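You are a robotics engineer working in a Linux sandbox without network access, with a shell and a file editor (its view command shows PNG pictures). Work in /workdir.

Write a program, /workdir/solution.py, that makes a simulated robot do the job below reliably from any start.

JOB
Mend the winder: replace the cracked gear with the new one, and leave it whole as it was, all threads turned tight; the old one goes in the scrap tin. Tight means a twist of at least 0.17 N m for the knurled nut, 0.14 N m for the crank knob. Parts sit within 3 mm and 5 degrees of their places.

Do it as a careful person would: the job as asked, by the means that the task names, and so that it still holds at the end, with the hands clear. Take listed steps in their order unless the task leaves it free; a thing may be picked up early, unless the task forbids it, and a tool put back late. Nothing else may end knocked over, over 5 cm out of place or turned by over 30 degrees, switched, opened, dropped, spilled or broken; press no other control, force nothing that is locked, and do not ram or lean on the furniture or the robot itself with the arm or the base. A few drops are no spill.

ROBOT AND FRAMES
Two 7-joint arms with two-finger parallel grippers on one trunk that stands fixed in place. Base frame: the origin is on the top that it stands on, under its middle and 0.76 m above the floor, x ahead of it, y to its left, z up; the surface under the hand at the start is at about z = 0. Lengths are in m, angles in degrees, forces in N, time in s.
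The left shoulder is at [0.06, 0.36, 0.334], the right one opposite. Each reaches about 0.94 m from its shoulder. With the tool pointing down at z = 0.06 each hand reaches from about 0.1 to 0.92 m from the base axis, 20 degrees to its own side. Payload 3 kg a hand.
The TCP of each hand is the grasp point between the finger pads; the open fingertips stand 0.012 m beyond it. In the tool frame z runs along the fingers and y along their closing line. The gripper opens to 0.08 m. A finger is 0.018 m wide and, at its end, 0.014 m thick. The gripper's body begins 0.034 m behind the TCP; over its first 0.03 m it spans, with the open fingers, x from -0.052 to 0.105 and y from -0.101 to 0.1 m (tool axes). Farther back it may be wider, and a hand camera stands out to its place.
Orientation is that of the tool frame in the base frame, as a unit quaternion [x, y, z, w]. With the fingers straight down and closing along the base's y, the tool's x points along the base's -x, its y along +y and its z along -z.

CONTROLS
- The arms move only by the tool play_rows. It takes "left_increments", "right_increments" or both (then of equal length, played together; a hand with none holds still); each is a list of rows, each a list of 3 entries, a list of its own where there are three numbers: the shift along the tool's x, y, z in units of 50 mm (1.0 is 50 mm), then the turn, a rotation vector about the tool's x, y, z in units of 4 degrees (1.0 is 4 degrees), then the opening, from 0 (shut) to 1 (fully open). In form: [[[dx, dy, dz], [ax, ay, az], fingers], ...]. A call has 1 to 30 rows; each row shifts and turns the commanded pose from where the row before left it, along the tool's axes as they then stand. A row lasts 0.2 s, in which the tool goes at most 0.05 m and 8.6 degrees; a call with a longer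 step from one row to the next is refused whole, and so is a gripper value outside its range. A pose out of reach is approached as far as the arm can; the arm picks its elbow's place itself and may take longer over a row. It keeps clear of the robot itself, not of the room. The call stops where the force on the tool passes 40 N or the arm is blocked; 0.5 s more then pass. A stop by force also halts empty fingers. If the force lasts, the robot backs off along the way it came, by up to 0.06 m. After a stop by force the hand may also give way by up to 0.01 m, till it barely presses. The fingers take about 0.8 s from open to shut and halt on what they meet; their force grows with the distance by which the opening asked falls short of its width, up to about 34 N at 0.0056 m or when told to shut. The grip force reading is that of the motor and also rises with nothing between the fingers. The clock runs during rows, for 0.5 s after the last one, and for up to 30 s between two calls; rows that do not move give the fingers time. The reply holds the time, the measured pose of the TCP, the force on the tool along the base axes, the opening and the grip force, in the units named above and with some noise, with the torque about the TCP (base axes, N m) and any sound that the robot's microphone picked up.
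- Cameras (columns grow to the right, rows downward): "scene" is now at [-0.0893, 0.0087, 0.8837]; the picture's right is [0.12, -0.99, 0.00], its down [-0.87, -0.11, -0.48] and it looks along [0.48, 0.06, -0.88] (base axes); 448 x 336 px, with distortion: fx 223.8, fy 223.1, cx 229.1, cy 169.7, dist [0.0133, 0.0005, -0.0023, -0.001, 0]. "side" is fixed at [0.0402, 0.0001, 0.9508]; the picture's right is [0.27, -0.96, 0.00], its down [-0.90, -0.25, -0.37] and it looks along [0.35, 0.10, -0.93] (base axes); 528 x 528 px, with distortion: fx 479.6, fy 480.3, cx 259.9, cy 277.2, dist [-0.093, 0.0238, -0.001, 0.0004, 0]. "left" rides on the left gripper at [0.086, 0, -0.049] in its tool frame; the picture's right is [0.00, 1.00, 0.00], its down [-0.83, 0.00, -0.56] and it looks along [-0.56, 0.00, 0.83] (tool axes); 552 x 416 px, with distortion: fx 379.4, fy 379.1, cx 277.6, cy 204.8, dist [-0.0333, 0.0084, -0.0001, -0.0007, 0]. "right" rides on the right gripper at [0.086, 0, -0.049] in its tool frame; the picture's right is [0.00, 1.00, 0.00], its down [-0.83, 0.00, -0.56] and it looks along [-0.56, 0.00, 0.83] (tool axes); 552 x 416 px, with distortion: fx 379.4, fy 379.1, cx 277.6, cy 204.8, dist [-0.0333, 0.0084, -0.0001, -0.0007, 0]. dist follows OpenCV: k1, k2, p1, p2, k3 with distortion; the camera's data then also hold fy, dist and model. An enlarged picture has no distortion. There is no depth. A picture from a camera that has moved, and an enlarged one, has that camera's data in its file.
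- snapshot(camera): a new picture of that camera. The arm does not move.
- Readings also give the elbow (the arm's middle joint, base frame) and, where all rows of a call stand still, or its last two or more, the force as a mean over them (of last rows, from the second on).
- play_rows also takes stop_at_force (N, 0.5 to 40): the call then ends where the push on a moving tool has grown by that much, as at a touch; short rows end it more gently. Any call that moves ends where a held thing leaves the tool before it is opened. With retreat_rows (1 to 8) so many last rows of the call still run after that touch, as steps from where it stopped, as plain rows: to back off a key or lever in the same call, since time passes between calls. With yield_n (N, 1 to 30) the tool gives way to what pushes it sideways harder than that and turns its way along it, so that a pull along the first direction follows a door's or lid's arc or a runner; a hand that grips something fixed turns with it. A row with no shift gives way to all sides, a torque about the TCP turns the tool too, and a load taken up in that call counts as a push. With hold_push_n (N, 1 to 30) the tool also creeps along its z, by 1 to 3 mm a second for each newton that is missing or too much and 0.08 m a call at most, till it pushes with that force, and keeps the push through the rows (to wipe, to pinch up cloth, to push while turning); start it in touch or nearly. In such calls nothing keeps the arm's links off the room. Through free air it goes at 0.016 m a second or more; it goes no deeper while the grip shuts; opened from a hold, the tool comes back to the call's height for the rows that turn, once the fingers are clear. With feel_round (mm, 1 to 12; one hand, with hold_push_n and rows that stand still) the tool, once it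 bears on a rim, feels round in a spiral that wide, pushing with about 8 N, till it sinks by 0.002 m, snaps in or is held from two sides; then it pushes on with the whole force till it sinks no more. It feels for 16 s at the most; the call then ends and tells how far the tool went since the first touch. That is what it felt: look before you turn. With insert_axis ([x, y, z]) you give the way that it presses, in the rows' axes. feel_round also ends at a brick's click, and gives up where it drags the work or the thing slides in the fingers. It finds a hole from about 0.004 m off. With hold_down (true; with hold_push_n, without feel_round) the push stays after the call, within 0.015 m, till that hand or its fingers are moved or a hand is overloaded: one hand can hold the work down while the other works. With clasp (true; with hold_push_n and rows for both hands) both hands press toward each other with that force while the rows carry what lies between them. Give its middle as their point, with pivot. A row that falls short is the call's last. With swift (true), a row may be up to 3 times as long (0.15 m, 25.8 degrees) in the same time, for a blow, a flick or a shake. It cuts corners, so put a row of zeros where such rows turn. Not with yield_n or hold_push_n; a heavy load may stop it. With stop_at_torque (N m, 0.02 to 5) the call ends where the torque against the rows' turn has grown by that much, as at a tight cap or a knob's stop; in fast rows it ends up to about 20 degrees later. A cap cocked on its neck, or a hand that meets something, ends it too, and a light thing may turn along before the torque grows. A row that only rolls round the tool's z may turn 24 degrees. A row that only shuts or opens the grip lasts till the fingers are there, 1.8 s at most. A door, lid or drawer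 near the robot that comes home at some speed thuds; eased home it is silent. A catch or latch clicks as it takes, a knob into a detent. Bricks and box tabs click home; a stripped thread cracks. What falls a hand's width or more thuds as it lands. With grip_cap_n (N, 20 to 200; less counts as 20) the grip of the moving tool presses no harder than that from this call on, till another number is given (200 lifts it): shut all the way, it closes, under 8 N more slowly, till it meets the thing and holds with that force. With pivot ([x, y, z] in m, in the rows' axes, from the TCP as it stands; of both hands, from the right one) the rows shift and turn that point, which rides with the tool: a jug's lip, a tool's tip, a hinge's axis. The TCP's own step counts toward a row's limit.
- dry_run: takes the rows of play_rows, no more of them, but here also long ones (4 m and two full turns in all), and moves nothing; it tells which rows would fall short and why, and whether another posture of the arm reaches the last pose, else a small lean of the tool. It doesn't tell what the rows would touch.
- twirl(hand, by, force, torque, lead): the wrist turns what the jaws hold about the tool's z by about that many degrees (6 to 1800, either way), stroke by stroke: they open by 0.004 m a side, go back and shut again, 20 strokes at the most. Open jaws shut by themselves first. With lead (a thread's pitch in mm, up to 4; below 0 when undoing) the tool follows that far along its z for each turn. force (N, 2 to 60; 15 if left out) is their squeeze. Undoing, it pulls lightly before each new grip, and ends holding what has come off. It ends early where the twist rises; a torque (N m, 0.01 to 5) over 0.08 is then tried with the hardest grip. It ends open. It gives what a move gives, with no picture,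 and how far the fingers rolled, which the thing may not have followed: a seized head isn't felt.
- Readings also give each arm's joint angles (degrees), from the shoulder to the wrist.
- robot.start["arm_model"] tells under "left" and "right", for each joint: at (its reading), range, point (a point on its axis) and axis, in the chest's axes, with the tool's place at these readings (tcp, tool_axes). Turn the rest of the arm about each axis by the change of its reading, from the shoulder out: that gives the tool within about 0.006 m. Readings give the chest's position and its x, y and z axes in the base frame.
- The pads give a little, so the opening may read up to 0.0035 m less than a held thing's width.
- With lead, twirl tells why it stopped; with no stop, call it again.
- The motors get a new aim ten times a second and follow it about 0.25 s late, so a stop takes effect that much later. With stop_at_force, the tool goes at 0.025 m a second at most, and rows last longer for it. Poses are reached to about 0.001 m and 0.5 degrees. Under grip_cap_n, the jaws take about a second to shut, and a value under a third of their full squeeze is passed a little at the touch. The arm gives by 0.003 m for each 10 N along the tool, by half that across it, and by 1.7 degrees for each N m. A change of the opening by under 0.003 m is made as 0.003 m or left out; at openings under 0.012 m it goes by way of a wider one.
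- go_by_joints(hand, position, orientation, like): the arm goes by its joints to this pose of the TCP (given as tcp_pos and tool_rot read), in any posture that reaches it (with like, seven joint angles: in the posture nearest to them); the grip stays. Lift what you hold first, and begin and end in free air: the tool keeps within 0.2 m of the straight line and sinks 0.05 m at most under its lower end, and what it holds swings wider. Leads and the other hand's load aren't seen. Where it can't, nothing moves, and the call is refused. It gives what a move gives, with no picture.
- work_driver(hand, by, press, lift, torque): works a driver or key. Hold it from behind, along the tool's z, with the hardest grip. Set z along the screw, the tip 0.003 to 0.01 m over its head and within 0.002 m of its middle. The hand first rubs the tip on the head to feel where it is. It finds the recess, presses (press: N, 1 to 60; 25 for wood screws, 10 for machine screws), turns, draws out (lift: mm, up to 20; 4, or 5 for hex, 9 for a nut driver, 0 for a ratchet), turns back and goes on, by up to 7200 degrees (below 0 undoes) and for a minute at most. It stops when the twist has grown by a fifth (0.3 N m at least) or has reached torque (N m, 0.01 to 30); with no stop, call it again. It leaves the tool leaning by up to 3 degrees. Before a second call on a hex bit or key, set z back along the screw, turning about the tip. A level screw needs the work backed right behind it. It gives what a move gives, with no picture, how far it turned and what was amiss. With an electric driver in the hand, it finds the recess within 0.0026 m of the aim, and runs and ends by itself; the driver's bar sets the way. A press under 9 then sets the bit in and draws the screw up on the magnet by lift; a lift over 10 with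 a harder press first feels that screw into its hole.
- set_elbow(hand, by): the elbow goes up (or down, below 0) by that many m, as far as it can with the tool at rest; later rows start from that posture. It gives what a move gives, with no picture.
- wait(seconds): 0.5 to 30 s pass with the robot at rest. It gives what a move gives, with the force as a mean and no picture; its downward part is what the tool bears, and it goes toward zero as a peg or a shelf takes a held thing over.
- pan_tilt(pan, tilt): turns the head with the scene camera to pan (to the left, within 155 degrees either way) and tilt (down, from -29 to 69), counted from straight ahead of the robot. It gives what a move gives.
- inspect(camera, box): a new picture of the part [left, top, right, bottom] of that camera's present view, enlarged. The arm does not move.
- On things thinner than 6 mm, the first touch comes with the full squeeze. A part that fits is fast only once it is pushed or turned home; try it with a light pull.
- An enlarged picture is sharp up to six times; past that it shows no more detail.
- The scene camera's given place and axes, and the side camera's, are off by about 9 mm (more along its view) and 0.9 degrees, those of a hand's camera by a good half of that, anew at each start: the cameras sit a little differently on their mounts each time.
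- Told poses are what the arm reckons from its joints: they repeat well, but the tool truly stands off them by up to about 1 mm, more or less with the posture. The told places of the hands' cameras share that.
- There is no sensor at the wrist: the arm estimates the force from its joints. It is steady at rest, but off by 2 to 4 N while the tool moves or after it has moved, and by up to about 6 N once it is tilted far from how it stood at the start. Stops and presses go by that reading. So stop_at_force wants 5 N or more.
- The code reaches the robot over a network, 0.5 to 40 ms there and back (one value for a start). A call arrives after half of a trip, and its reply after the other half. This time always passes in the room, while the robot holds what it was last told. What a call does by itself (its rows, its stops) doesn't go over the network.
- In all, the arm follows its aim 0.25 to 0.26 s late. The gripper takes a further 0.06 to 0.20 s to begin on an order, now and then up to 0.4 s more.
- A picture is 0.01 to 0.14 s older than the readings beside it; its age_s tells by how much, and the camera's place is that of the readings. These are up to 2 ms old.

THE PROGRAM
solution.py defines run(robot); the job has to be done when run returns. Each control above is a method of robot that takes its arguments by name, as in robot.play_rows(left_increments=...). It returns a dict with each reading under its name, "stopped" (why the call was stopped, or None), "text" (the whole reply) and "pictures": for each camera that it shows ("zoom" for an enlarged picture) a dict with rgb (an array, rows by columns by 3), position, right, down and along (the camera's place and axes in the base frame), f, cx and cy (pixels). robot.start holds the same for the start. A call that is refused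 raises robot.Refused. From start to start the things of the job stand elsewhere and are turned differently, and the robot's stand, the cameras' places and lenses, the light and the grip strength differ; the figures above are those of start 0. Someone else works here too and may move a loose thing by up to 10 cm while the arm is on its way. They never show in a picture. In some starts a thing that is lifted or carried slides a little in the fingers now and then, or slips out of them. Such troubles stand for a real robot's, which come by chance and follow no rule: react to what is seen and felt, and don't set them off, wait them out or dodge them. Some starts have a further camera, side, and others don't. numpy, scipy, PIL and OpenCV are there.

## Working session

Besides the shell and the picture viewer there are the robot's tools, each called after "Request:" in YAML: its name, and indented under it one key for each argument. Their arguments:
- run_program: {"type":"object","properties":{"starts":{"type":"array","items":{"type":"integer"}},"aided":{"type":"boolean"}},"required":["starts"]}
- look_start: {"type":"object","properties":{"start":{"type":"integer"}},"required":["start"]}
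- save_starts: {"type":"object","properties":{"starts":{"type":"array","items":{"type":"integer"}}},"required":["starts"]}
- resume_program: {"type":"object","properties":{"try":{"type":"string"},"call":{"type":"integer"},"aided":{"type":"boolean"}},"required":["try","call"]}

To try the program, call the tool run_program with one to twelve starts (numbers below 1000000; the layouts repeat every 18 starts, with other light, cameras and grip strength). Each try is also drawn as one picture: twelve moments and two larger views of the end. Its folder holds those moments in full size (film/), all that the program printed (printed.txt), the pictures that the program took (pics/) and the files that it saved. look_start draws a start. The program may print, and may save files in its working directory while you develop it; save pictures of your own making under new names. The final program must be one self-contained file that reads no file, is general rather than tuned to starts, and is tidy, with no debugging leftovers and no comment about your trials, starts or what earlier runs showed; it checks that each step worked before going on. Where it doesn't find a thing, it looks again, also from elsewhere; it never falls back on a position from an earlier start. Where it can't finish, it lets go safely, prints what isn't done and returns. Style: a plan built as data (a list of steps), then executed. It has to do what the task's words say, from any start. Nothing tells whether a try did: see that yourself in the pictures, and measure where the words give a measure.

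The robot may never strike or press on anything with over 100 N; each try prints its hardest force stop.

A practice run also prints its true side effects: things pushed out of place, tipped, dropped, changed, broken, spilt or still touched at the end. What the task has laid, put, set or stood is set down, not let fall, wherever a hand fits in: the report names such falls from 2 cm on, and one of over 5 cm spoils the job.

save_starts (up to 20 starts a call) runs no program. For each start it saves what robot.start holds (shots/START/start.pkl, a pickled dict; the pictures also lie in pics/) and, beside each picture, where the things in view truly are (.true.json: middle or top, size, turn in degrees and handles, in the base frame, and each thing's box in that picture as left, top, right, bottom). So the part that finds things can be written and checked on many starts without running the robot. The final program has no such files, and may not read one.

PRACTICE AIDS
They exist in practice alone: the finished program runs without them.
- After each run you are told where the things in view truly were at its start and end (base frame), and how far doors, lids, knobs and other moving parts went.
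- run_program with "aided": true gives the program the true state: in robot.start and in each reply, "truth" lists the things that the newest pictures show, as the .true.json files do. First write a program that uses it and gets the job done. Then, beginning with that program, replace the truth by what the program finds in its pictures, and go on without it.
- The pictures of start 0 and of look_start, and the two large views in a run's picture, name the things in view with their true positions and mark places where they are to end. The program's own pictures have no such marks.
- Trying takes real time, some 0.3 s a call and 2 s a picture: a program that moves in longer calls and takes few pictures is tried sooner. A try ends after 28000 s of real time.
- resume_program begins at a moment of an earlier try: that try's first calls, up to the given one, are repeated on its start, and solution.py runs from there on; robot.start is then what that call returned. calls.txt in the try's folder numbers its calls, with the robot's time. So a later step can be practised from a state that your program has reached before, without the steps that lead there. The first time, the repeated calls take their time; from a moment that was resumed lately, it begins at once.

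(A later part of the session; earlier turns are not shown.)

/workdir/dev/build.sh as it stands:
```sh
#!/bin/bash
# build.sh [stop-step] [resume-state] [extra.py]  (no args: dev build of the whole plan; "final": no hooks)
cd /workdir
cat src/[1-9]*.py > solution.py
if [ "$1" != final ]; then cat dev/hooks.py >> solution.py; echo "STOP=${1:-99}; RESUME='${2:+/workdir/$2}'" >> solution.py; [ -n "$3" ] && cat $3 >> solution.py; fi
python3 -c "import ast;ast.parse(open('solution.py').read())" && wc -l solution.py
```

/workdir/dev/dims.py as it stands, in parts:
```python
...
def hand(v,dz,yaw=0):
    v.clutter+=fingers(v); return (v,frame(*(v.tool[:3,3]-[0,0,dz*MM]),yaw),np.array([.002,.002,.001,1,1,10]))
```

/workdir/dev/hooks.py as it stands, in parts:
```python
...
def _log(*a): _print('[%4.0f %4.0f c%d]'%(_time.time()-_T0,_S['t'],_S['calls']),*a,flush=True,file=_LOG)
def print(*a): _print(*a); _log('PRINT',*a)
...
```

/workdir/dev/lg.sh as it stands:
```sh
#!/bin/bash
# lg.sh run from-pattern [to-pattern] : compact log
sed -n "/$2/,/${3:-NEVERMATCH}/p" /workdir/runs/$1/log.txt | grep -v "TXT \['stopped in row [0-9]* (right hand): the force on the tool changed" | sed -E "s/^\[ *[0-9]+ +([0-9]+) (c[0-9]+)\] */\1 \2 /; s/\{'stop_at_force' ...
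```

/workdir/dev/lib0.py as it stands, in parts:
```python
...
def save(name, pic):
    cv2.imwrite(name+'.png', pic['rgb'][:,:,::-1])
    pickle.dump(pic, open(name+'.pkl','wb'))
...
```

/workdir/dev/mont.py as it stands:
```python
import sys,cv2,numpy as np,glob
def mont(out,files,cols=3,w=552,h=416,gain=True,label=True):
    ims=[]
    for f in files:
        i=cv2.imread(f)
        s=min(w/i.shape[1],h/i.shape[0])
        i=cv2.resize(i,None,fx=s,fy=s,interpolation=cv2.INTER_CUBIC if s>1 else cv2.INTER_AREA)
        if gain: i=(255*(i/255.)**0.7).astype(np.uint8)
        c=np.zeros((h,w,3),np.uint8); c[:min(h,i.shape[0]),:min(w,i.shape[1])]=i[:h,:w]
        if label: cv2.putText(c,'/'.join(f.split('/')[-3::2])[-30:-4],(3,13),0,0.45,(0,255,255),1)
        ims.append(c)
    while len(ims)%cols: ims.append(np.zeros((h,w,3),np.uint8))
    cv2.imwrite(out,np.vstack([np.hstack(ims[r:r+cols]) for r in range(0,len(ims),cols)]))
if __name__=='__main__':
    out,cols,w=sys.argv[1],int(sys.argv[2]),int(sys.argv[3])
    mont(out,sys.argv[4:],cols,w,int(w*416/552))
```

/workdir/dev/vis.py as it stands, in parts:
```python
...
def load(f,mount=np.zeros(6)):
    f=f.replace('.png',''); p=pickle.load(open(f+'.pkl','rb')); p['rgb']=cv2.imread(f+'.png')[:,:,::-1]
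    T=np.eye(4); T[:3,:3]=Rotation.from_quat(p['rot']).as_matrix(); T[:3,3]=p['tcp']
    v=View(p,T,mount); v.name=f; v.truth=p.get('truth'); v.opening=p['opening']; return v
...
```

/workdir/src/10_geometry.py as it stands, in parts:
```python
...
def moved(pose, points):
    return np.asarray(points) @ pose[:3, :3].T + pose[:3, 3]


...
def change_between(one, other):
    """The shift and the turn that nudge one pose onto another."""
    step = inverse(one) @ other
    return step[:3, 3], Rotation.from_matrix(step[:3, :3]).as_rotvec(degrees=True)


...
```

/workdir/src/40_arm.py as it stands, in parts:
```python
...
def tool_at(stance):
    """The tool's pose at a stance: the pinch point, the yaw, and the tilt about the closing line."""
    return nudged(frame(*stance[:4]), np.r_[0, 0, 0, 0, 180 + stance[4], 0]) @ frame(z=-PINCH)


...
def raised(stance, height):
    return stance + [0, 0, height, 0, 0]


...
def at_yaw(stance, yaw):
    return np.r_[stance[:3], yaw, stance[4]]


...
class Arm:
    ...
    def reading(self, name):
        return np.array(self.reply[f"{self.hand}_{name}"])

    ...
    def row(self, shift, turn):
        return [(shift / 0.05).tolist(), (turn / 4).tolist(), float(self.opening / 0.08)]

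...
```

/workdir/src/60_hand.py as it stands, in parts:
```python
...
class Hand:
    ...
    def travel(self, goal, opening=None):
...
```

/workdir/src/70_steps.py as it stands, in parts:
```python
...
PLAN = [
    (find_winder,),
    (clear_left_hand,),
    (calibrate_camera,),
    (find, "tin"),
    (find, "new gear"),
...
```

View /workdir/v/a.png

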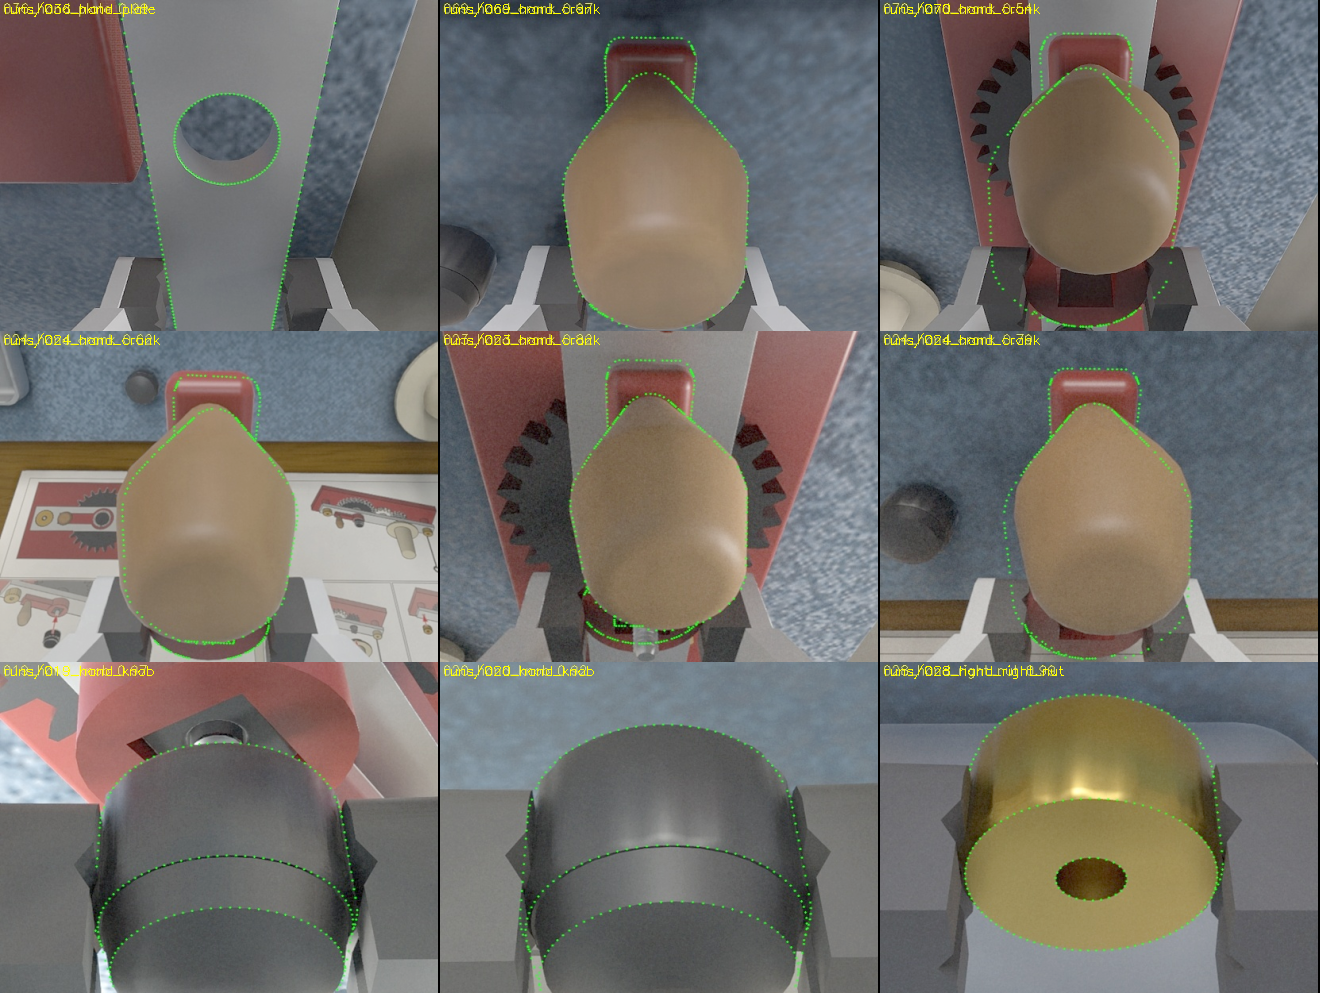

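```bash
cd /workdir && python3 dev/mont.py v/a.png 3 440 runs/019_start11/047_*.jpg runs/019_start11/048_*.jpg runs/019_start11/051_*.jpg runs/019_start11/054_*.jpg runs/019_start11/057_*.jpg runs/019_start11/063_*.jpg; W=190 dev/lg.sh 019_start11 "STEP 13" | tail -9; python3 - <<'E'
import pickle
for n in ('047_new_gear','048_base','051_hand_plate','054_base'):
    d=pickle.load(open('/workdir/runs/019_start11/%s.pkl'%n,'rb'))
    print(n,[(t['name'],t.get('centre'),t.get('yaw'),t.get('tilt'),t.get('foot_top_z')) for t in d['truth'] if 'gear' in t['name'] or 'base' in t['name']])
E
python3 -c "
from PIL import Image
im=Image.open('/workdir/runs/019_start11/film.png'); print(im.size); im.crop((640,600,1280,1000)).resize((1280,800)).save('/workdir/v/b.png')"
```

```text
538 c295 play 3 sf15 at [196.5 243.7 24.8 90.2 0.3] e [0.2 -0.3 0.2 0.1 0.3] F [-1.8 -1. -3.3] Mz -0.06 op 0.0357 38.4
541 c297 play 13 at [306.5 130.7 97.8 89.8 -0.] e [-0.2 -0.9 -0.9 -0.1 -0.2] F [-2.3 0.3 -2.9] Mz -0.05 op 0.0357 38.9
541 c298 063_hand_plate sup 0.99 shift [-0.37 0.34 0.36] turn [0.13 -0.25 -0.1] TRUE [0.306, 0.13, 0.096] y-90.0 t0 [0.09, 0.102]
546 c299 play 21 sf6 at [306.3 131.8 57.4 90. 0.2] e [-0.5 0.2 8.5 0. 0.1] F [-1.7 -0.2 -2.2] Mz -0.02 op 0.0357 38.9
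546 c300 play 1 at [306.3 131.7 59.9 89.8 0.1] e [0.1 -0.1 0.5 -0.2 -0.2] F [-1.6 0.1 -2.4] Mz -0.08 op 0.0357 38.8
548 c301 play 8 sf9 at [306.5 131.9 58.1 90. -0.] e [-0.2 0.3 9.2 0. -0.2] F [-3.1 0.3 -2.8] Mz -0.14 op 0.0357 38.7
549 c302 play 1 at [306.7 132. 59.5 90. 0.1] e [0.2 0.1 -0.6 0. 0.1] F [-4.3 -0.3 -3.5] Mz -0.16 op 0.0357 38.7
549 c302 PRINT put on plate: the plate does not go down on the base
549 c302 PRINT not done: put on plate, put on left nut, screw home left nut, put on right nut, screw home right nut, put on crank, put on knob, screw home knob, put on cone, withdraw
047_new_gear [('large gear', [0.306, 0.082, 0.047], -90.0, 0, [0.024, 0.069]), ('small gear', [0.305, 0.196, 0.047], -90.0, 0, [0.024, 0.069]), ('new gear', [0.306, 0.153, 0.034], -90.0, 0, [0.024, 0.045]), ('cracked gear', [0.401, -0.143, 0.022], -90.0, 0, [0.012, 0.033]), ('winder base', [0.306, 0.132, 0.068], -90.0, 0, [0.008, 0.128])]
048_base [('large gear', [0.306, 0.082, 0.047], -90.0, 0, [0.024, 0.069]), ('small gear', [0.305, 0.196, 0.047], -90.0, 0, [0.024, 0.069]), ('new gear', [0.306, 0.153, 0.034], -90.0, 0, [0.024, 0.045]), ('cracked gear', [0.401, -0.143, 0.022], -90.0, 0, [0.012, 0.033]), ('winder base', [0.306, 0.132, 0.068], -90.0, 0, [0.008, 0.128])]
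051_hand_plate [('large gear', [0.306, 0.082, 0.047], -90.0, 0, [0.024, 0.069]), ('new gear', [0.306, 0.153, 0.034], -90.0, 0, [0.024, 0.045]), ('cracked gear', [0.401, -0.143, 0.022], -90.0, 0, [0.012, 0.033]), ('winder base', [0.306, 0.132, 0.068], -90.0, 0, [0.008, 0.128])]
054_base [('large gear', [0.306, 0.082, 0.047], -90.0, 0, [0.024, 0.069]), ('small gear', [0.306, 0.196, 0.047], -90.0, 0, [0.024, 0.069]), ('new gear', [0.306, 0.153, 0.034], -90.0, 0, [0.024, 0.045]), ('cracked gear', [0.401, -0.143, 0.022], -90.0, 0, [0.012, 0.033]), ('winder base', [0.306, 0.132, 0.068], -90.0, 0, [0.008, 0.128])]
(1280, 1000)
```

View /workdir/v/a.png

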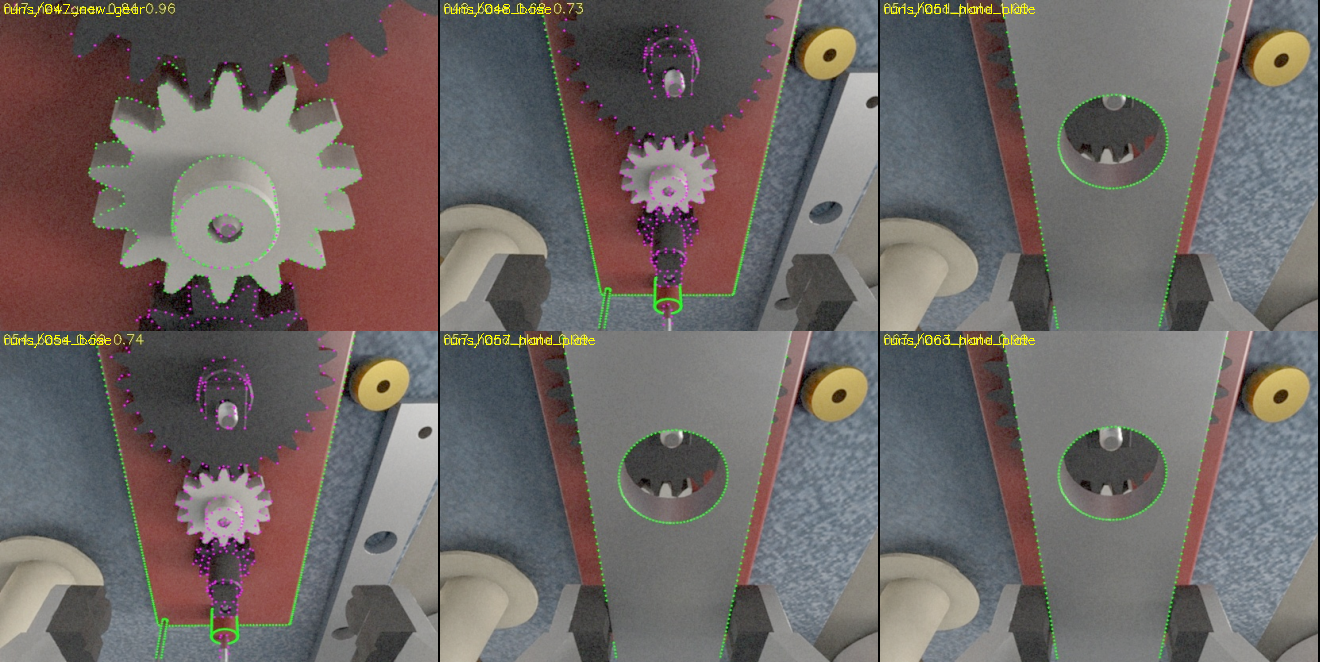

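```bash
cd /workdir
sed -i 's#| grep -v "TXT#| grep -v " dry: " | grep -v "TXT#' dev/lg.sh
python3 - <<'E'
import pickle,numpy as np
np.set_printoptions(suppress=True,precision=3,linewidth=200)
for s in range(0,18,2):
    d=pickle.load(open(f'/workdir/shots/{s}/start.pkl','rb'))
    print(s,d['left_tcp_pos'],d['left_joint angles'],d['right_tcp_pos'],d['right_joint angles'])
d=pickle.load(open('/workdir/shots/0/start.pkl','rb'))
print(d.keys()); print(d['arm_model']['left'])
print([ (j['range']) for j in d['arm_model']['right']['joints']] if 'joints' in d['arm_model']['right'] else '')
E
```

```text
0 [0.5008, 0.4067, 0.3558] [-5.8, -19.1, -0.3, 135.5, -0.1, 63.5, -6.0] [0.6154, -0.0279, 0.3505] [26.3, 16.9, 5.3, 93.4, -1.6, 69.8, 31.9]
2 [0.489, 0.2721, 0.4109] [6.6, -21.9, 4.4, 129.8, 1.7, 72.0, 10.1] [0.5631, -0.1317, 0.3732] [19.8, -0.8, 4.6, 113.3, 0.0, 67.5, 24.3]
4 [0.4959, 0.482, 0.3293] [-15.6, -16.0, 0.0, 136.6, -0.1, 59.4, -15.6] [0.4849, -0.0173, 0.3593] [33.4, -1.4, 5.4, 116.2, 0.1, 65.2, 38.8]
6 [0.5046, 0.4708, 0.3545] [-13.3, -16.4, -0.6, 133.1, -0.2, 63.3, -14.0] [0.6231, -0.0524, 0.3284] [23.7, 16.5, 5.6, 97.2, -1.7, 66.4, 29.8]
8 [0.4934, 0.2913, 0.3758] [5.5, -20.8, 3.1, 134.0, 1.2, 66.7, 8.0] [0.5611, -0.0846, 0.331] [24.1, 4.2, 4.8, 113.5, -0.4, 62.3, 29.1]
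10 [0.493, 0.4556, 0.3255] [-13.2, -17.4, 0.7, 138.5, 0.2, 59.0, -12.7] [0.4832, -0.0441, 0.3752] [32.0, -5.1, 4.6, 118.0, 0.5, 67.1, 36.4]
12 [0.4487, 0.2584, 0.3302] [-2.8, -26.5, 16.3, 144.9, 8.3, 60.9, 7.8] [0.5699, -0.1595, 0.3466] [16.5, -0.6, 4.9, 117.0, 0.0, 63.5, 21.4]
14 [0.5404, 0.1902, 0.4089] [14.1, -9.2, 5.1, 117.6, 0.9, 71.5, 18.8] [0.5586, -0.2718, 0.3771] [5.1, -8.9, 4.6, 122.0, 0.8, 66.9, 9.4]
16 [0.4857, 0.3683, 0.3435] [-1.4, -21.6, 0.3, 139.6, 0.1, 62.0, -1.2] [0.5192, -0.0652, 0.3397] [27.8, -0.6, 4.9, 118.1, 0.0, 62.5, 32.7]
dict_keys(['stopped', 'text', 'time', 'left_tcp_pos', 'left_tool_rot', 'left_contact_force', 'left_moment', 'left_opening', 'left_grip_force', 'left_joint angles', 'left_elbow', 'right_tcp_pos', 'right_tool_rot', 'right_contact_force', 'right_moment', 'right_opening', 'right_grip_force', 'right_joint angles', 'right_elbow', 'chest position', 'chest axes', 'head pan, tilt', 'pictures', 'arm_model'])
{'at': [-5.76, -19.12, -0.27, 135.55, -0.09, 63.53, -6.0], 'range': [[-164.0, 164.0], [-99.0, 99.0], [-164.0, 164.0], [6.0, 174.0], [-164.0, 164.0], [-33.0, 179.0], [-209.0, 119.0]], 'point': [[0.06, 0.36, 0.0], [0.06, 0.36, 0.0], [-0.043, 0.3496, 0.2986], [0.0346, 0.3578, 0.3256], [0.4131, 0.3976, 0.2286], [0.4131, 0.3976, 0.2286], [0.5006, 0.4067, 0.1216]], 'axis': [[0.0, 0.0, -1.0], [-0.1004, 0.9949, 0.0], [0.3258, 0.0329, -0.9449], [-0.1048, 0.9945, -0.0015], [-0.8906, -0.0932, 0.4451], [-0.1041, 0.9946, -0.0001], [-0.0006, 0.0, 1.0]], 'slides': [False, False, False, False, False, False, False], 'tcp': [0.5007, 0.4067, 0.0216], 'tool_axes': [[-1.0, 0.0004, -0.0006], [0.0004, 1.0, 0.0], [0.0006, 0.0, -1.0]]}
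```

```bash
cd /workdir && cat > dev/fk.py <<'E'
import pickle,numpy as np
from scipy.spatial.transform import Rotation as R
from scipy.optimize import least_squares
np.set_printoptions(suppress=True,precision=3,linewidth=200)
d=pickle.load(open('/workdir/shots/0/start.pkl','rb'))
def fk(side,q):
    m=d['arm_model'][side]; T=np.eye(4); pts=[]
    for k in range(7):
        pts.append((T@np.r_[m['point'][k],1])[:3]+[0,0,.334])
        S=np.eye(4); S[:3,:3]=R.from_rotvec(np.array(m['axis'][k])*(q[k]-m['at'][k]),degrees=True).as_matrix(); p=np.array(m['point'][k]); S[:3,3]=p-S[:3,:3]@p; T=T@S
    A=np.eye(4); A[:3,:3]=np.array(m['tool_axes']).T; A[:3,3]=m['tcp']; A=T@A; A[2,3]+=.334
    return A,np.array(pts)
def ik(side,pos,yaw,j1,q0):
    goal=R.from_euler('z',yaw,degrees=True)*R.from_euler('y',180,degrees=True)
    def e(q):
        A,_=fk(side,q); return np.r_[(A[:3,3]-pos)*1000,(R.from_matrix(A[:3,:3]).inv()*goal).as_rotvec(degrees=True)*5,q[0]-j1]
    r=least_squares(e,q0); return r.x,np.abs(r.fun).max()
if __name__=='__main__':
  for pos in ([.33,.60,.39],[.30,.70,.42],[.40,.62,.45]):
    for j1 in (-42,-20,0,25,45):
        q,e=ik('left',np.array(pos),0,j1,np.array([j1,-25,-60,130,-20,70,-30.])); print(pos,j1,q.round(0),'%.1f'%e,'elbow',fk('left',q)[1][3])
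E
python3 dev/fk.py; grep "STEP 9" runs/019_start7/log.txt
```

```text
[0.33, 0.6, 0.39] -42 [-42. -36.   0. 144.   0.  72. -42.] 0.0 elbow [-0.027  0.281  0.639]
[0.33, 0.6, 0.39] -20 [-20. -38. -18. 144. -11.  73. -31.] 0.0 elbow [-0.072  0.339  0.632]
[0.33, 0.6, 0.39] 0 [  0. -44. -33. 143. -23.  77. -20.] 0.0 elbow [-0.109  0.406  0.61 ]
[0.33, 0.6, 0.39] 25 [ 25. -61. -48. 141. -40.  89.  -3.] 0.0 elbow [-0.139  0.52   0.538]
[0.33, 0.6, 0.39] 45 [ 45. -82. -51. 138. -54. 109.  12.] 0.0 elbow [-0.111  0.622  0.429]
[0.3, 0.7, 0.42] -42 [-42. -26. -11. 132.  -5.  74. -50.] 0.0 elbow [-0.001  0.326  0.653]
[0.3, 0.7, 0.42] -20 [-20. -30. -29. 132. -14.  76. -42.] 0.0 elbow [-0.044  0.365  0.644]
[0.3, 0.7, 0.42] 0 [  0. -38. -43. 131. -25.  80. -32.] 0.0 elbow [-0.088  0.417  0.62 ]
[0.3, 0.7, 0.42] 25 [ 25. -59. -54. 128. -44.  95. -15.] 0.0 elbow [-0.136  0.525  0.537]
[0.3, 0.7, 0.42] 45 [ 45. -84. -51. 125. -60. 116.  -1.] 0.0 elbow [-0.113  0.624  0.419]
[0.4, 0.62, 0.45] -42 [-42. -24.   4. 126.   2.  78. -39.] 0.0 elbow [0.024 0.32  0.656]
[0.4, 0.62, 0.45] -20 [-20. -25. -14. 126.  -6.  78. -32.] 0.0 elbow [-0.003  0.359  0.654]
[0.4, 0.62, 0.45] 0 [ -0. -28. -30. 126. -14.  80. -25.] 0.0 elbow [-0.028  0.402  0.646]
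[0.4, 0.62, 0.45] 25 [ 25. -40. -47. 124. -28.  86. -12.] 0.0 elbow [-0.057  0.481  0.614]
[0.4, 0.62, 0.45] 45 [ 45. -57. -54. 122. -43.  98.   2.] 0.0 elbow [-0.062  0.576  0.547]
[ 555  287 c150] === STEP 9 take off left nut
```

```bash
cd /workdir && cat > dev/x1.py <<'E'
def test(hand, part):
    arm=hand.arm
    def jj(): _log('joints R',arm.reading('joint angles'),'L',np.array(arm.reply['left_joint angles']),arm.reply['right_elbow'])
    def rng(tag):
        out=[]
        for du,dv in ((0,0),(0,0.05),(-0.02,0.05),(-0.05,0)):
            s=stance+[du,dv,0,0,0]; ok=[y for y in range(-60,31,10) if 'every row' in hand.robot.r.dry_run(right_increments=[arm.row(*change_between(a,b)) for a,b in zip([arm.aim,tool_at(s)],[tool_at(s),tool_at(at_yaw(s,y))])])['text']]
            out.append(ok[:1])
        _log('RANGE',tag,out); jj()
    jj()
    stance=np.r_[moved(part.pose,(0,0,0.0082)),15,-12]
    hand.travel(raised(stance,0.06),0.036)
    rng('as is')
    for like in ([0,-28,-30,126,-14,80,-25],[25,-40,-47,124,-28,86,-12],[45,-57,-54,122,-43,98,2]):
        arm.reply=hand.robot.go_by_joints(hand='left',position=[0.4,0.62,0.45],orientation=[0,1,0,0],like=like)
        rng(str(like))
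    arm.reply=hand.robot.go_by_joints(hand='left',position=[0.4,0.62,0.45],orientation=[0,1,0,0],like=[25,-40,-47,124,-28,86,-12])
    for by in (0.05,-0.03):
        arm.reply=hand.robot.set_elbow(hand='right',by=by); rng('elbow %s'%by)
    arm.reply=hand.robot.go_by_joints(hand='right',position=arm.reading('tcp_pos').tolist(),orientation=arm.reading('tool_rot').tolist(),like=[65,35,0,100,0,50,50]); rng('right reset')
PLAN[9]=(test,'left nut')
E
dev/build.sh 10 runs/019_start7/state_09.pkl dev/x1.py
```

```text
1462 solution.py
```

Request:
resume_program:
  try: "019_start7"
  call: 150

```text
start 7: the program ran to its end; ended at 306 s after 289 calls; force stops 0; side effects: none; picture: runs/020_start7/film.png
truly, at the start (base frame, m): large gear middle [0.305, 0.08, 0.047], turned -90.0 degrees; new gear middle [0.168, -0.124, 0.018], turned 7.0 degrees; bridge plate middle [0.305, 0.13, 0.051], turned -90.0 degrees; crank middle [0.305, 0.055, 0.081], turned -90.0 degrees; winding cone middle [0.305, 0.194, 0.105], turned -90.0 degrees; knurled nut middle [0.305, 0.262, 0.062], turned -90.0 degrees; knurled nut middle [0.305, -0.002, 0.062], turned -90.0 degrees; crank knob middle [0.305, 0.08, 0.08], turned -90.0 degrees; cracked gear middle [0.305, 0.151, 0.034], turned -90.0 degrees; scrap tin top [0.395, -0.145, 0.012], turned -90.0 degrees; bottle cap middle [0.609, 0.505, 0.185], turned -78.0 degrees; string loop middle [0.798, -0.067, 0.439]; adapter plug middle [0.777, -0.225, 0.279], turned -90.0 degrees; butterfly ornament middle [0.795, 0.353, 0.295], turned -90.0 degrees; adapter cord middle [0.779, -0.221, 0.23]; clip jaw middle [0.788, 0.063, 0.346], turned to 1.9 degrees (shut -18.0, open 28.0)
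truly, at the end (base frame, m): large gear middle [0.306, 0.08, 0.047], turned -90.0 degrees; small gear middle [0.305, 0.194, 0.047], turned -90.0 degrees; new gear middle [0.168, -0.124, 0.018], turned 7.0 degrees; bridge plate middle [0.306, 0.13, 0.051], turned -90.0 degrees; crank middle [0.41, 0.048, 0.032], turned 179.0 degrees; winding cone middle [0.435, 0.221, 0.056], turned -94.0 degrees; knurled nut middle [0.305, 0.262, 0.062], turned -90.0 degrees; knurled nut middle [0.436, -0.061, 0.014], turned -104.0 degrees; crank knob middle [0.436, -0.01, 0.018], turned -117.0 degrees; cracked gear middle [0.305, 0.151, 0.034], turned -90.0 degrees; scrap tin top [0.395, -0.146, 0.012], turned -90.0 degrees; winder base middle [0.306, 0.13, 0.068], turned -90.0 degrees; work board middle [0.325, 0.13, 0.004], turned -90.0 degrees; crumpled tissue middle [0.568, 0.421, 0.008], its own corners [[0.56, 0.445, 0.0], [0.55, 0.409, 0.0], [0.575, 0.401, 0.0], [0.591, 0.437, 0.0]], 56% lying open; winder leaflet middle [0.612, 0.1, 0.133], turned -88.0 degrees; bottle cap middle [0.609, 0.505, 0.185], turned -78.0 degrees
truly, parts that move: clip jaw turns from -18 (shut) to 28 (open) degrees: 1.9 at the start, 1.9 to 1.9 on the way, 1.9 at the end; adapter switch slides from 0 (shut) to 2 (open) mm: -0 at the start, -0 to -0 on the way, -0 at the end
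```

```bash
cd /workdir && dev/lg.sh 020_start7 STEP
```

```text
0 c150 === STEP 9 test left nut
0 c150 joints R [-67.2 -49.3 111. 135.1 68.8 49. -6.3] L [-17.2 -38.5 -20.1 142.7 -12.6 74.4 -29.7] [0.0311, -0.0922, 0.5181]
293 c152 play 19 at [305.3 262.4 124.5 14.8 -11.7] e [-0.2 -0.5 0.4 -0.2 0.3] F [1.4 -0.2 -1.4] Mz 0.07 op 0.0356 0.1
293 c152 RANGE as is [[-50], [10], [], [0]]
293 c152 joints R [-90. -34.5 158.5 105.8 3.7 35.2 54.9] L [-17.2 -38.5 -20.1 142.7 -12.6 74.4 -29.7] [0.0899, -0.1179, 0.551]
294 c153 RANGE [0, -28, -30, 126, -14, 80, -25] [[-60], [-50], [0], [0]]
294 c153 joints R [-90. -34.5 158.5 105.8 3.7 35.2 54.9] L [-0.5 -28.2 -30. 125.4 -13.7 79.9 -24.9] [0.0899, -0.1179, 0.551]
296 c154 RANGE [25, -40, -47, 124, -28, 86, -12] [[-60], [-60], [-50], [0]]
296 c154 joints R [-90. -34.5 158.5 105.8 3.7 35.2 54.9] L [22.8 -38.1 -45.8 124.4 -26.2 84.7 -13.5] [0.0899, -0.1179, 0.551]
297 c155 RANGE [45, -57, -54, 122, -43, 98, 2] [[-60], [-50], [-30], [0]]
297 c155 joints R [-90. -34.5 158.5 105.8 3.7 35.2 54.9] L [42.2 -54.3 -53.3 122.6 -40.9 95.3 -0.5] [0.0899, -0.1179, 0.551]
300 c157 TXT ['right hand out of reach, approached as far as the arm can: row 1']
300 c157 RANGE elbow 0.05 [[-60], [-60], [-50], [0]]
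300 c157 joints R [-90. -34.5 158.5 105.8 3.7 35.2 54.9] L [22.9 -38.1 -45.9 124.4 -26.3 84.9 -13.6] [0.0899, -0.1179, 0.551]
301 c158 RANGE elbow -0.03 [[-60], [-60], [-50], [0]]
301 c158 joints R [-70. -42.9 136.2 104.5 29.2 39.1 39.1] L [22.9 -38.1 -45.9 124.3 -26.3 84.9 -13.6] [0.0248, -0.097, 0.525]
306 c159 RANGE right reset [[-60], [-60], [-50], [0]]
306 c159 joints R [77.9 32.6 -8.7 105.8 -7.9 35.3 62.2] L [22.9 -38.1 -45.9 124.3 -26.3 84.9 -13.6] [0.122, -0.129, 0.556]
```

```bash
cd /workdir
ls runs | tail -3; wc -l src/*.py; W=150 dev/lg.sh 019_start5 "STEP 18" | grep -v "play 1[02] cap20"; W=150 dev/lg.sh 019_start14 "STEP 12" "STEP 13"
```

```text
019_start7
019_start8
020_start7
  247 src/10_geometry.py
  108 src/20_shapes.py
  251 src/30_vision.py
  112 src/40_arm.py
   49 src/50_bench.py
  273 src/60_hand.py
  301 src/70_steps.py
 1341 total
714 c352 === STEP 18 put on crank
718 c354 play 15 at [355.2 83.9 124.7 89.8 -0.1] e [-0.3 0.3 -0.4 0. -0.1] F [-2. -0.3 -0.6] Mz 0.09 op 0.0799 0.0
718 c355 067_large_gear OK sup [0.91, 0.87] [354.9 83.9 23.4] y-0.0 d [-0.6 0.2 -0.4] y0.4 base d [-0.7 0.1 -0.1] y0.2 TRUE [0.355, 0.082, 0.047] y-90
724 c358 play 21 at [483.8 46.4 76.7 -0.1 -0.1] e [0.2 -0.1 0.1 0.1 -0.1] F [-0.9 1.6 -0.8] Mz 0.1 op 0.042 0.1
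724 c359 068_crank OK sup [0.96] [484.3 47.3 8.] y-90.3 l2.3 d [-0.8 0.3 0.1] y-0.1 l0.2 base d [0. -0. 0.] y0.0 TRUE [0.459, 0.046, 0.032] y180.0 t2 
729 c361 play 15 sf8 at [484.1 47.4 17.1 -0.1 -0.1] e [0.2 0.1 0.3 0.2 -0.1] F [0.4 2.7 0.] Mz 0.14 op 0.042 0.1
730 c362 play 1 cap200 at [484.1 47.4 17.1 -0.1 -0.1] e [0.2 0.1 0.3 0.2 -0.1] F [0.3 2.9 -0.1] Mz 0.13 op 0.0301 37.2
730 c363 069_hand_crank sup 0.96 shift [0.78 -0.22 0.4] turn [0.28 -0.2 -0.17] TRUE [0.459, 0.047, 0.032] y-179.0 t2 [0.006, 0.057]
732 c364 play 3 sf15 at [484.1 47.2 25.9 -0.1 -0.1] e [0.2 -0.1 -0.9 0.2 -0.1] F [-0.1 1. -1.5] Mz 0.07 op 0.0301 37.0
736 c366 play 19 at [354.7 84.2 101.4 91.7 2.] e [-0.1 0.1 0.5 -0.3 -0.2] F [-1.2 1.1 -2.5] Mz 0.22 op 0.0301 36.9
736 c367 070_hand_crank sup 0.99 shift [-0.29 0.79 -0.47] turn [-0.09 0.04 1.2] TRUE [0.356, 0.059, 0.117] y-87.0 t1 [0.092, 0.141]
741 c368 play 19 sf6 at [355.3 84.1 65.8 90.9 2.3] e [0.2 0.9 4.3 0.1 0.2] F [-1.7 0.6 -1.3] Mz 0.32 op 0.0301 36.9
743 c369 play 5 at [355.3 83.3 125.7 90.8 2.2] e [0.1 -0.8 -0.1 -0.1 -0.2] F [-1.9 0.3 -0.6] Mz 0.29 op 0.0421 0.0
743 c370 071_crank OK sup [0.75, 1.0] [355.1 84.4 56.4] y1.6 l3.4 d [0.3 0.5 0.5] y-0.1 l3.4 base d [0.1 -0.1 0.] y-0.0 TRUE [0.356, 0.057, 0.08] y-88
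743 c370 === STEP 19 put on knob
748 c372 play 16 at [354.7 82.7 136.7 0.2 0.1] e [-0.2 -0.9 -0.4 0.3 0.1] F [-1.6 -0.2 -3.2] Mz 0.13 op 0.0799 0.1
748 c373 072_crank_pin OK sup [0.79, 0.95] [354.9 83.3 68.9] y0.4 d [-0. -0.3 0.2] y0.6 base d [0. -0.8 0.1] y0.6
752 c376 play 14 at [485.8 -9.7 243.3 0.3 -0.1] e [-0.2 -0.6 0.3 -0.2 -0.1] F [-1.2 0.9 -1.8] Mz 0.19 op 0.0361 0.0
752 c377 073_knob OK sup [0.89] [486.4 -8. 7.9] y119.8 d [0.8 -0.9 -0.] y-0.0 base d [0. -0. 0.] y0.0 TRUE [0.486, -0.009, 0.018] y32.0 t0 [0.008, 0.0
763 c380 play 48 sf8 at [486.5 -7.9 14.4 0.3 -0.1] e [0.1 0.1 -0.5 -0.2 -0.1] F [-0.5 -0.4 -1.] Mz 0.1 op 0.0361 0.0
764 c381 play 1 cap200 at [486.5 -7.9 14.5 0.3 -0.1] e [0.1 0.1 -0.4 -0.2 -0.1] F [-0.4 -0.2 -1.1] Mz 0.11 op 0.0241 37.2
764 c382 074_hand_knob sup 0.94 shift [1.19 0.92 1.51] turn [-1.51 1.16 -0.] TRUE [0.486, -0.008, 0.018] y32.0 t0 [0.008, 0.027]
765 c383 play 3 sf15 at [486.5 -7.8 25. 0.3 -0.1] e [0.1 0.2 0.1 -0.2 -0.1] F [0.5 -0.4 -2.1] Mz 0.15 op 0.0241 36.9
771 c385 play 25 at [355.2 82.3 98.9 -0.1 -0.1] e [0.2 -1. 0.2 -0. 0.] F [-3.3 0.4 -1.3] Mz 0.16 op 0.0241 36.5
771 c386 075_hand_knob sup 0.94 shift [-0.36 -0.53 -0.67] turn [0.48 -0.25 -0.] TRUE [0.355, 0.082, 0.102] y32.0 t0 [0.092, 0.111]
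772 c389 play 4 sf8 at [354. 83.1 91.7 -0.1 -0.6] e [-0.3 -0.2 0.1 -0. 0.1] F [-1.7 0. -1.5] Mz 0.23 op 0.0241 37.4
775 c390 play 11 at [354.6 83.6 91.8 239.7 -0.8] e [-0.6 -0.2 0.2 -0.2 -0.1] F [-1. -0.6 -1.2] Mz 0.16 op 0.0241 37.2
777 c391 play 10 sf6 at [355.3 84.1 86.4 240.3 -0.8] e [0.1 0.3 12.8 0.4 -0.1] F [-1.4 -1.3 0.4] Mz 0.13 op 0.0241 36.9
780 c392 play 11 at [355.5 83.2 84.6 1. -1.1] e [0.2 -0.9 -0.1 0.5 -0.4] F [-0.1 -0.5 -1.3] Mz 0.01 op 0.0241 36.9
782 c393 play 7 at [355.2 83.9 145. -0.1 -1.1] e [-0.1 -0.2 0.3 -0.1 -0.4] F [-0.7 0.9 -0.9] Mz -0.04 op 0.0342 0.0
782 c394 076_knob OK sup [0.69, 0.88] [354.9 83.3 76.2] y0.3 d [-0.1 -0. 5.9] y0.9 base d [-0. -0. 0.] y-0.1 TRUE [0.355, 0.082, 0.086] y31.0 t0 [0.07
782 c394 === STEP 20 screw home knob
784 c396 play 4 at [354.7 83.2 143. 0.5 -0.1] e [-0.1 -0.1 -0.2 -0. -0.1] F [-0.4 1.1 -1.8] Mz -0.05 op 0.0342 0.1
784 c397 077_knob OK sup [0.88, 0.92] [354.9 83.4 76.1] y0.4 d [0. 0.1 -0.1] y0.1 base d [-0. 0.1 -0.] y0.1 TRUE [0.355, 0.082, 0.086] y31.0 t0 [0.076
789 c398 play 16 sf8 at [355.1 83.1 83.6 0.5 -0.1] e [0.2 -0.3 0.5 -0.1 -0.1] F [-2.8 -0.1 -0.8] Mz 0.03 op 0.0342 0.1
795 c401 play 24 cap20 at [354.5 83.7 81.6 0.6 -0.1] e [-0.4 0.3 -0.1 0.1 -0.1] F [-2.5 -1. -1.8] Mz 0.13 op 0.0344 0.1
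801 c402 play 24 cap20 at [354.5 83.2 80.8 0.2 -0.] e [-0.4 -0.2 -0.3 -0.3 -0.] F [-0.2 1.1 -2.2] Mz 0.18 op 0.0343 0.2
807 c403 play 24 cap20 at [354.5 83. 79.9 0.2 -0.] e [-0.4 -0.4 -0.5 -0.3 -0.] F [-1.6 0.1 -1.2] Mz 0.06 op 0.0337 0.0
813 c404 play 24 cap20 at [354.8 83.6 79.3 0.3 -0.] e [-0.1 0.2 -0.4 -0.2 -0.] F [-0.9 0. -0.2] Mz 0.01 op 0.0337 0.0
819 c405 play 24 cap20 at [354.6 82.9 79.4 0.3 -0.2] e [-0.2 -0.5 0.3 -0.2 -0.2] F [-1.4 -0.4 -1.6] Mz 0.07 op 0.0337 0.1
826 c406 play 24 cap20 at [355.1 82.9 77.9 0.3 -0.1] e [0.2 -0.5 -0.5 -0.2 -0.1] F [-0.6 0.4 -1.4] Mz 0.27 op 0.0342 0.1
832 c407 play 24 cap20 at [355.1 83. 77.9 0.3 -0.1] e [0.2 -0.4 -0.5 -0.2 -0.1] F [0. -0.7 -0.6] Mz 0.08 op 0.0342 0.0
838 c408 play 24 cap20 at [354.5 82.8 78.1 0.5 -0.2] e [-0.3 -0.6 0.3 -0.1 -0.2] F [-0.4 -0.5 -1.4] Mz 0.16 op 0.0342 0.1
844 c409 play 24 cap20 at [354.6 83. 77.1 0.6 -0.] e [-0.3 -0.4 -0.2 0.1 -0.] F [0.1 0.9 -2.4] Mz 0.1 op 0.0344 0.1
846 c410 play 6 cap200 at [354.5 83. 77. 4.4 -0.] e [-0.4 -0.4 -0.3 -0.2 -0.] F [-1.2 -1.1 0.1] Mz 0.11 op 0.0239 37.6
847 c411 play 4 at [354.5 83. 77. 4.4 -0.] e [-0.4 -0.4 -0.3 -0.2 -0.] F [-1.2 -1.4 -0.2] Mz 0.1 op 0.0339 0.0
847 c411 TWIST 0.01
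854 c412 play 24 cap20 at [355.1 83.1 77.1 0.5 -0.] e [0.2 -0.3 -0.2 -0.1 -0.] F [-0.6 0.5 -1.9] Mz 0.1 op 0.0335 0.0
856 c413 play 6 cap200 at [355. 83.1 77. 12. -0.1] e [0.1 -0.3 -0.3 0.5 -0.1] F [0.1 -0.9 -1.4] Mz 0.42 op 0.0237 37.3
857 c414 play 4 at [355. 83.1 77. 11.5 -0.1] e [0.1 -0.3 -0.3 -0. -0.1] F [0. -0.6 -1.2] Mz 0.05 op 0.0336 0.1
857 c414 TWIST 0.37
858 c415 play 1 at [355.1 83. 77. 0.3 -0.] e [0.2 -0.4 -0.3 -0.2 -0.] F [-0.7 0.3 -0.6] Mz 0.07 op 0.0336 0.1
859 c416 play 4 at [354.5 83.4 137. 0.5 -0.] e [-0.4 -0. -0.3 -0.1 -0.] F [0.3 -0.9 -1.6] Mz 0.09 op 0.0336 0.0
859 c417 078_knob OK sup [0.61, 0.9] [354.4 83.7 71.] y-0.4 d [-0.4 0.3 -5.1] y-0.8 base d [0.3 0.3 0.] y-0.8 TRUE [0.355, 0.083, 0.08] y30.0 t0 [0.07
859 c417 PRINT the knob holds a twist of 0.37 N m
859 c417 === STEP 21 put on cone
862 c419 play 9 at [355.3 196.9 187.6 0. -0.] e [-0.5 -0.2 0. 0.3 -0.] F [-0.3 -0.9 -1.5] Mz 0.06 op 0.0799 0.0
862 c420 079_small_gear OK sup [0.79, 0.78] [355. 198. 23.9] y-0.4 d [-0.9 0.8 -0.] y0.1 base d [-0.5 1.2 -0.1] y-0.0 TRUE [0.355, 0.197, 0.047] y-90.
866 c423 play 11 at [485.6 221.3 243. -0.5 -0.] e [0.1 0.2 0. -0.2 -0.] F [-1.3 -1.1 -0.2] Mz 0.06 op 0.047 0.1
866 c424 080_cone OK sup [0.92] [486.1 222.7 8.4] y-0.3 d [0.6 1.5 0.1] y-0.0 base d [0. 0. 0.] y-0.0 TRUE [0.486, 0.221, 0.056] y-90.0 t0 [0.008, 0.1
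875 c427 play 36 sf8 at [486.2 222.8 79. -0.5 -0.] e [0.1 0.1 -0.4 -0.2 -0.] F [-0.7 -0.2 0.3] Mz 0.17 op 0.047 0.1
876 c428 play 1 cap200 at [486.2 222.8 79. -0.5 0.] e [0.1 0.1 -0.4 -0.2 0.] F [-0.4 -0.4 0.3] Mz 0.19 op 0.0356 37.3
876 c429 081_hand_cone sup 0.98 shift [-0.44 0.27 0.56] turn [-0.05 0.03 -0.] TRUE [0.486, 0.222, 0.056] y-90.0 t0 [0.008, 0.103]
877 c430 play 2 sf15 at [486.3 222.7 88.9 -0.5 -0.] e [0.2 0. -0.5 -0.2 -0.] F [-0.8 -1.6 -2.] Mz 0.04 op 0.0356 37.3
882 c432 play 18 at [355.3 197.7 151.6 -0.5 0.1] e [0.1 -0.2 0.3 0. 0.1] F [-0.4 0.2 0.1] Mz 0.13 op 0.0356 37.4
882 c433 082_hand_cone sup 0.99 shift [-0.08 -0.1 -0.09] turn [0.08 -0.07 -0.] TRUE [0.354, 0.197, 0.128] y-90.0 t0 [0.08, 0.176]
885 c434 play 13 sf6 at [355.2 198.1 128. -0.5 0.1] e [0. 0.2 4.8 0. 0.1] F [-1.1 -1.2 0.2] Mz 0.17 op 0.0356 37.2
887 c435 play 5 at [355. 197. 188.4 -0.5 -0.] e [-0.2 -1.1 0.4 -0. -0.1] F [-0.7 0.4 -2.4] Mz -0.01 op 0.0475 0.1
887 c436 083_cone OK sup [0.72, 0.92] [354.8 198.2 57.1] y-0.3 d [-0.2 0.3 0.5] y0.1 base d [-0.1 0. -0.] y0.1 TRUE [0.355, 0.197, 0.105] y-90.0 t0 [0
887 c436 === STEP 22 withdraw
889 c438 play 6 at [354.8 198. 259.6 -0.5 -0.] e [-0.4 -0.1 -0.4 -0. -0.1] F [-0.4 -1.1 -1.9] Mz 0.12 op 0.0799 0.1
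889 c438 PRINT the winder is mended
440 c222 === STEP 12 put on new gear
448 c224 play 28 at [352.6 99.7 101.8 89.8 0.2] e [0.2 0. -1.1 -0.2 0.2] F [-4.4 1.8 1.] Mz 0.4 op 0.08 0.0
448 c225 043_idler_pin OK sup [0.79, 0.9] [352.4 99.7 24.4] y-0.0 d [0. 0.1 -0.] y-0.1 base d [-0. 0.1 0.] y-0.1
453 c228 play 16 at [216.7 -157.4 87.5 89.9 0.4] e [0.8 -1. 0.4 -0.1 0.4] F [0.1 0.5 1.2] Mz 0.22 op 0.0324 0.0
453 c229 044_new_gear OK sup [0.95] [215.6 -156.8 8.7] y-10.5 d [-0.2 -0.4 0.1] y-0.0 base d [0. 0. 0.] y0.0 TRUE [0.216, -0.156, 0.018] y2.0 t0 [0.00
458 c231 play 15 sf8 at [215.8 -157.4 27.5 90.3 -0.1] e [0.2 -0.6 0.3 0.3 -0.1] F [-0.8 2.5 1.8] Mz 0.31 op 0.0324 0.2
459 c232 play 1 cap200 at [215.8 -157.4 27.5 90.3 -0.1] e [0.2 -0.6 0.3 0.3 -0.1] F [-0.8 2.5 2.] Mz 0.31 op 0.0199 31.8
459 c233 045_hand_new_gear sup 0.96 shift [-0.24 -0.23 -0.03] turn [0.25 -0.4 0.02] TRUE [0.216, -0.156, 0.018] y2.0 t1 [0.008, 0.029]
460 c234 play 3 sf15 at [215.9 -157.2 37.8 90.3 0.1] e [0.3 -0.4 0.6 0.3 0.1] F [0.1 1.8 -1.5] Mz 0.03 op 0.0199 31.4
460 c238 PRINT put on new gear: the arm finds no way
462 c239 play 3 sf15 at [215.7 -156.8 47.4 90.3 -0.1] e [0.1 0. 0.2 0.3 -0.1] F [-2.5 0.7 -0.6] Mz 0.0 op 0.0199 32.5
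464 c242 play 7 at [292.8 -142.3 57. 89.8 -0.] e [0.4 -0.4 -0.3 0.1 0.1] F [-3.2 2.5 0.2] Mz 0.15 op 0.0199 31.7
464 c243 046_hand_new_gear sup 0.97 shift [0.01 -0.03 -0.41] turn [0.11 -0.05 0.07] TRUE [0.293, -0.141, 0.048] y2.0 t1 [0.037, 0.059]
467 c244 play 12 sf6 at [292.3 -141.7 27.8 89.8 0.] e [-0.1 0.2 4.6 0.1 0.1] F [-0.3 3.7 1.7] Mz 0.23 op 0.0198 32.2
469 c245 play 5 at [292.1 -142. 87.5 89.8 0.] e [-0.2 -0.3 -0.3 0. 0.] F [-0.6 -0.7 -1.1] Mz -0.1 op 0.0318 0.0
469 c246 047_new_gear OK sup [0.96] [291.9 -141.4 8.7] y-10.8 d [-0.5 -0.2 0.3] y0.2 base d [0. 0. 0.] y0.0 TRUE [0.293, -0.141, 0.018] y2.0 t0 [0.008
474 c248 play 14 at [353.3 99.1 103.3 89.7 -0.] e [0.9 -0.6 0.4 -0.3 -0.] F [-3.2 1.5 -1.3] Mz 0.12 op 0.08 0.1
474 c249 048_idler_pin OK sup [0.82, 0.9] [352.3 99.8 24.4] y-0.0 d [-0.1 0. -0.] y-0.0 base d [-0.1 0. 0.] y-0.0
478 c252 play 14 at [291.5 -141.4 87.2 89.8 -0.] e [-0.3 -0. 0. -0.2 -0.] F [-1.8 2.7 0.4] Mz 0.11 op 0.0316 0.1
478 c253 049_new_gear OK sup [0.96] [292.1 -141.4 8.5] y-10.8 d [0.2 0.1 -0.2] y0.0 base d [0. -0. 0.] y-0.0 TRUE [0.293, -0.141, 0.018] y2.0 t0 [0.00
482 c255 play 15 sf8 at [292. -141. 27.2 89.7 -0.] e [-0.1 0.4 0.2 -0.3 -0.] F [-1. 1.3 3.3] Mz 0.23 op 0.0316 0.1
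483 c256 play 1 cap200 at [291.9 -140.9 27.2 89.7 -0.] e [-0.2 0.5 0.2 -0.3 -0.] F [-1.1 1.4 3.3] Mz 0.23 op 0.0201 31.8
483 c257 050_hand_new_gear sup 0.97 shift [-0.23 0.08 -0.02] turn [0.16 0.13 0.01] TRUE [0.292, -0.141, 0.018] y2.0 t0 [0.008, 0.029]
484 c258 play 3 sf15 at [292.6 -141.9 37. 89.7 -0.] e [0.5 -0.5 -0. -0.3 -0.] F [-1.4 1.3 0.2] Mz -0.09 op 0.0201 31.9
489 c260 play 17 at [352.3 100. 100. 100.6 -0.1] e [0.2 -0.2 0. 0. -0.1] F [-1.4 0.8 1.9] Mz 0.4 op 0.0201 31.5
489 c261 051_hand_new_gear sup 0.98 shift [-0.58 0.04 -0.03] turn [0.15 -0.02 -0.04] TRUE [0.352, 0.101, 0.091] y13.0 t0 [0.081, 0.101]
494 c262 play 22 sf6 at [352.5 100. 43.4 100.6 -0.1] e [0.3 -0.2 4.3 0.1 -0.1] F [-1.2 1.5 3.] Mz 0.28 op 0.0201 32.0
495 c263 play 5 at [351.8 100.3 103.3 100.6 -0.1] e [-0.7 0.3 -0.1 0. 0.] F [-1.8 0.6 -1.] Mz 0.1 op 0.0321 0.1
495 c264 052_new_gear OK sup [0.83, 0.96] [351.7 99.5 24.6] y0.1 d [-0.6 -0.2 0.2] y0.0 base d [-0.6 -0.2 0.1] y-0.1 TRUE [0.352, 0.1, 0.034] y13.0 t0
495 c264 === STEP 13 put on plate
```

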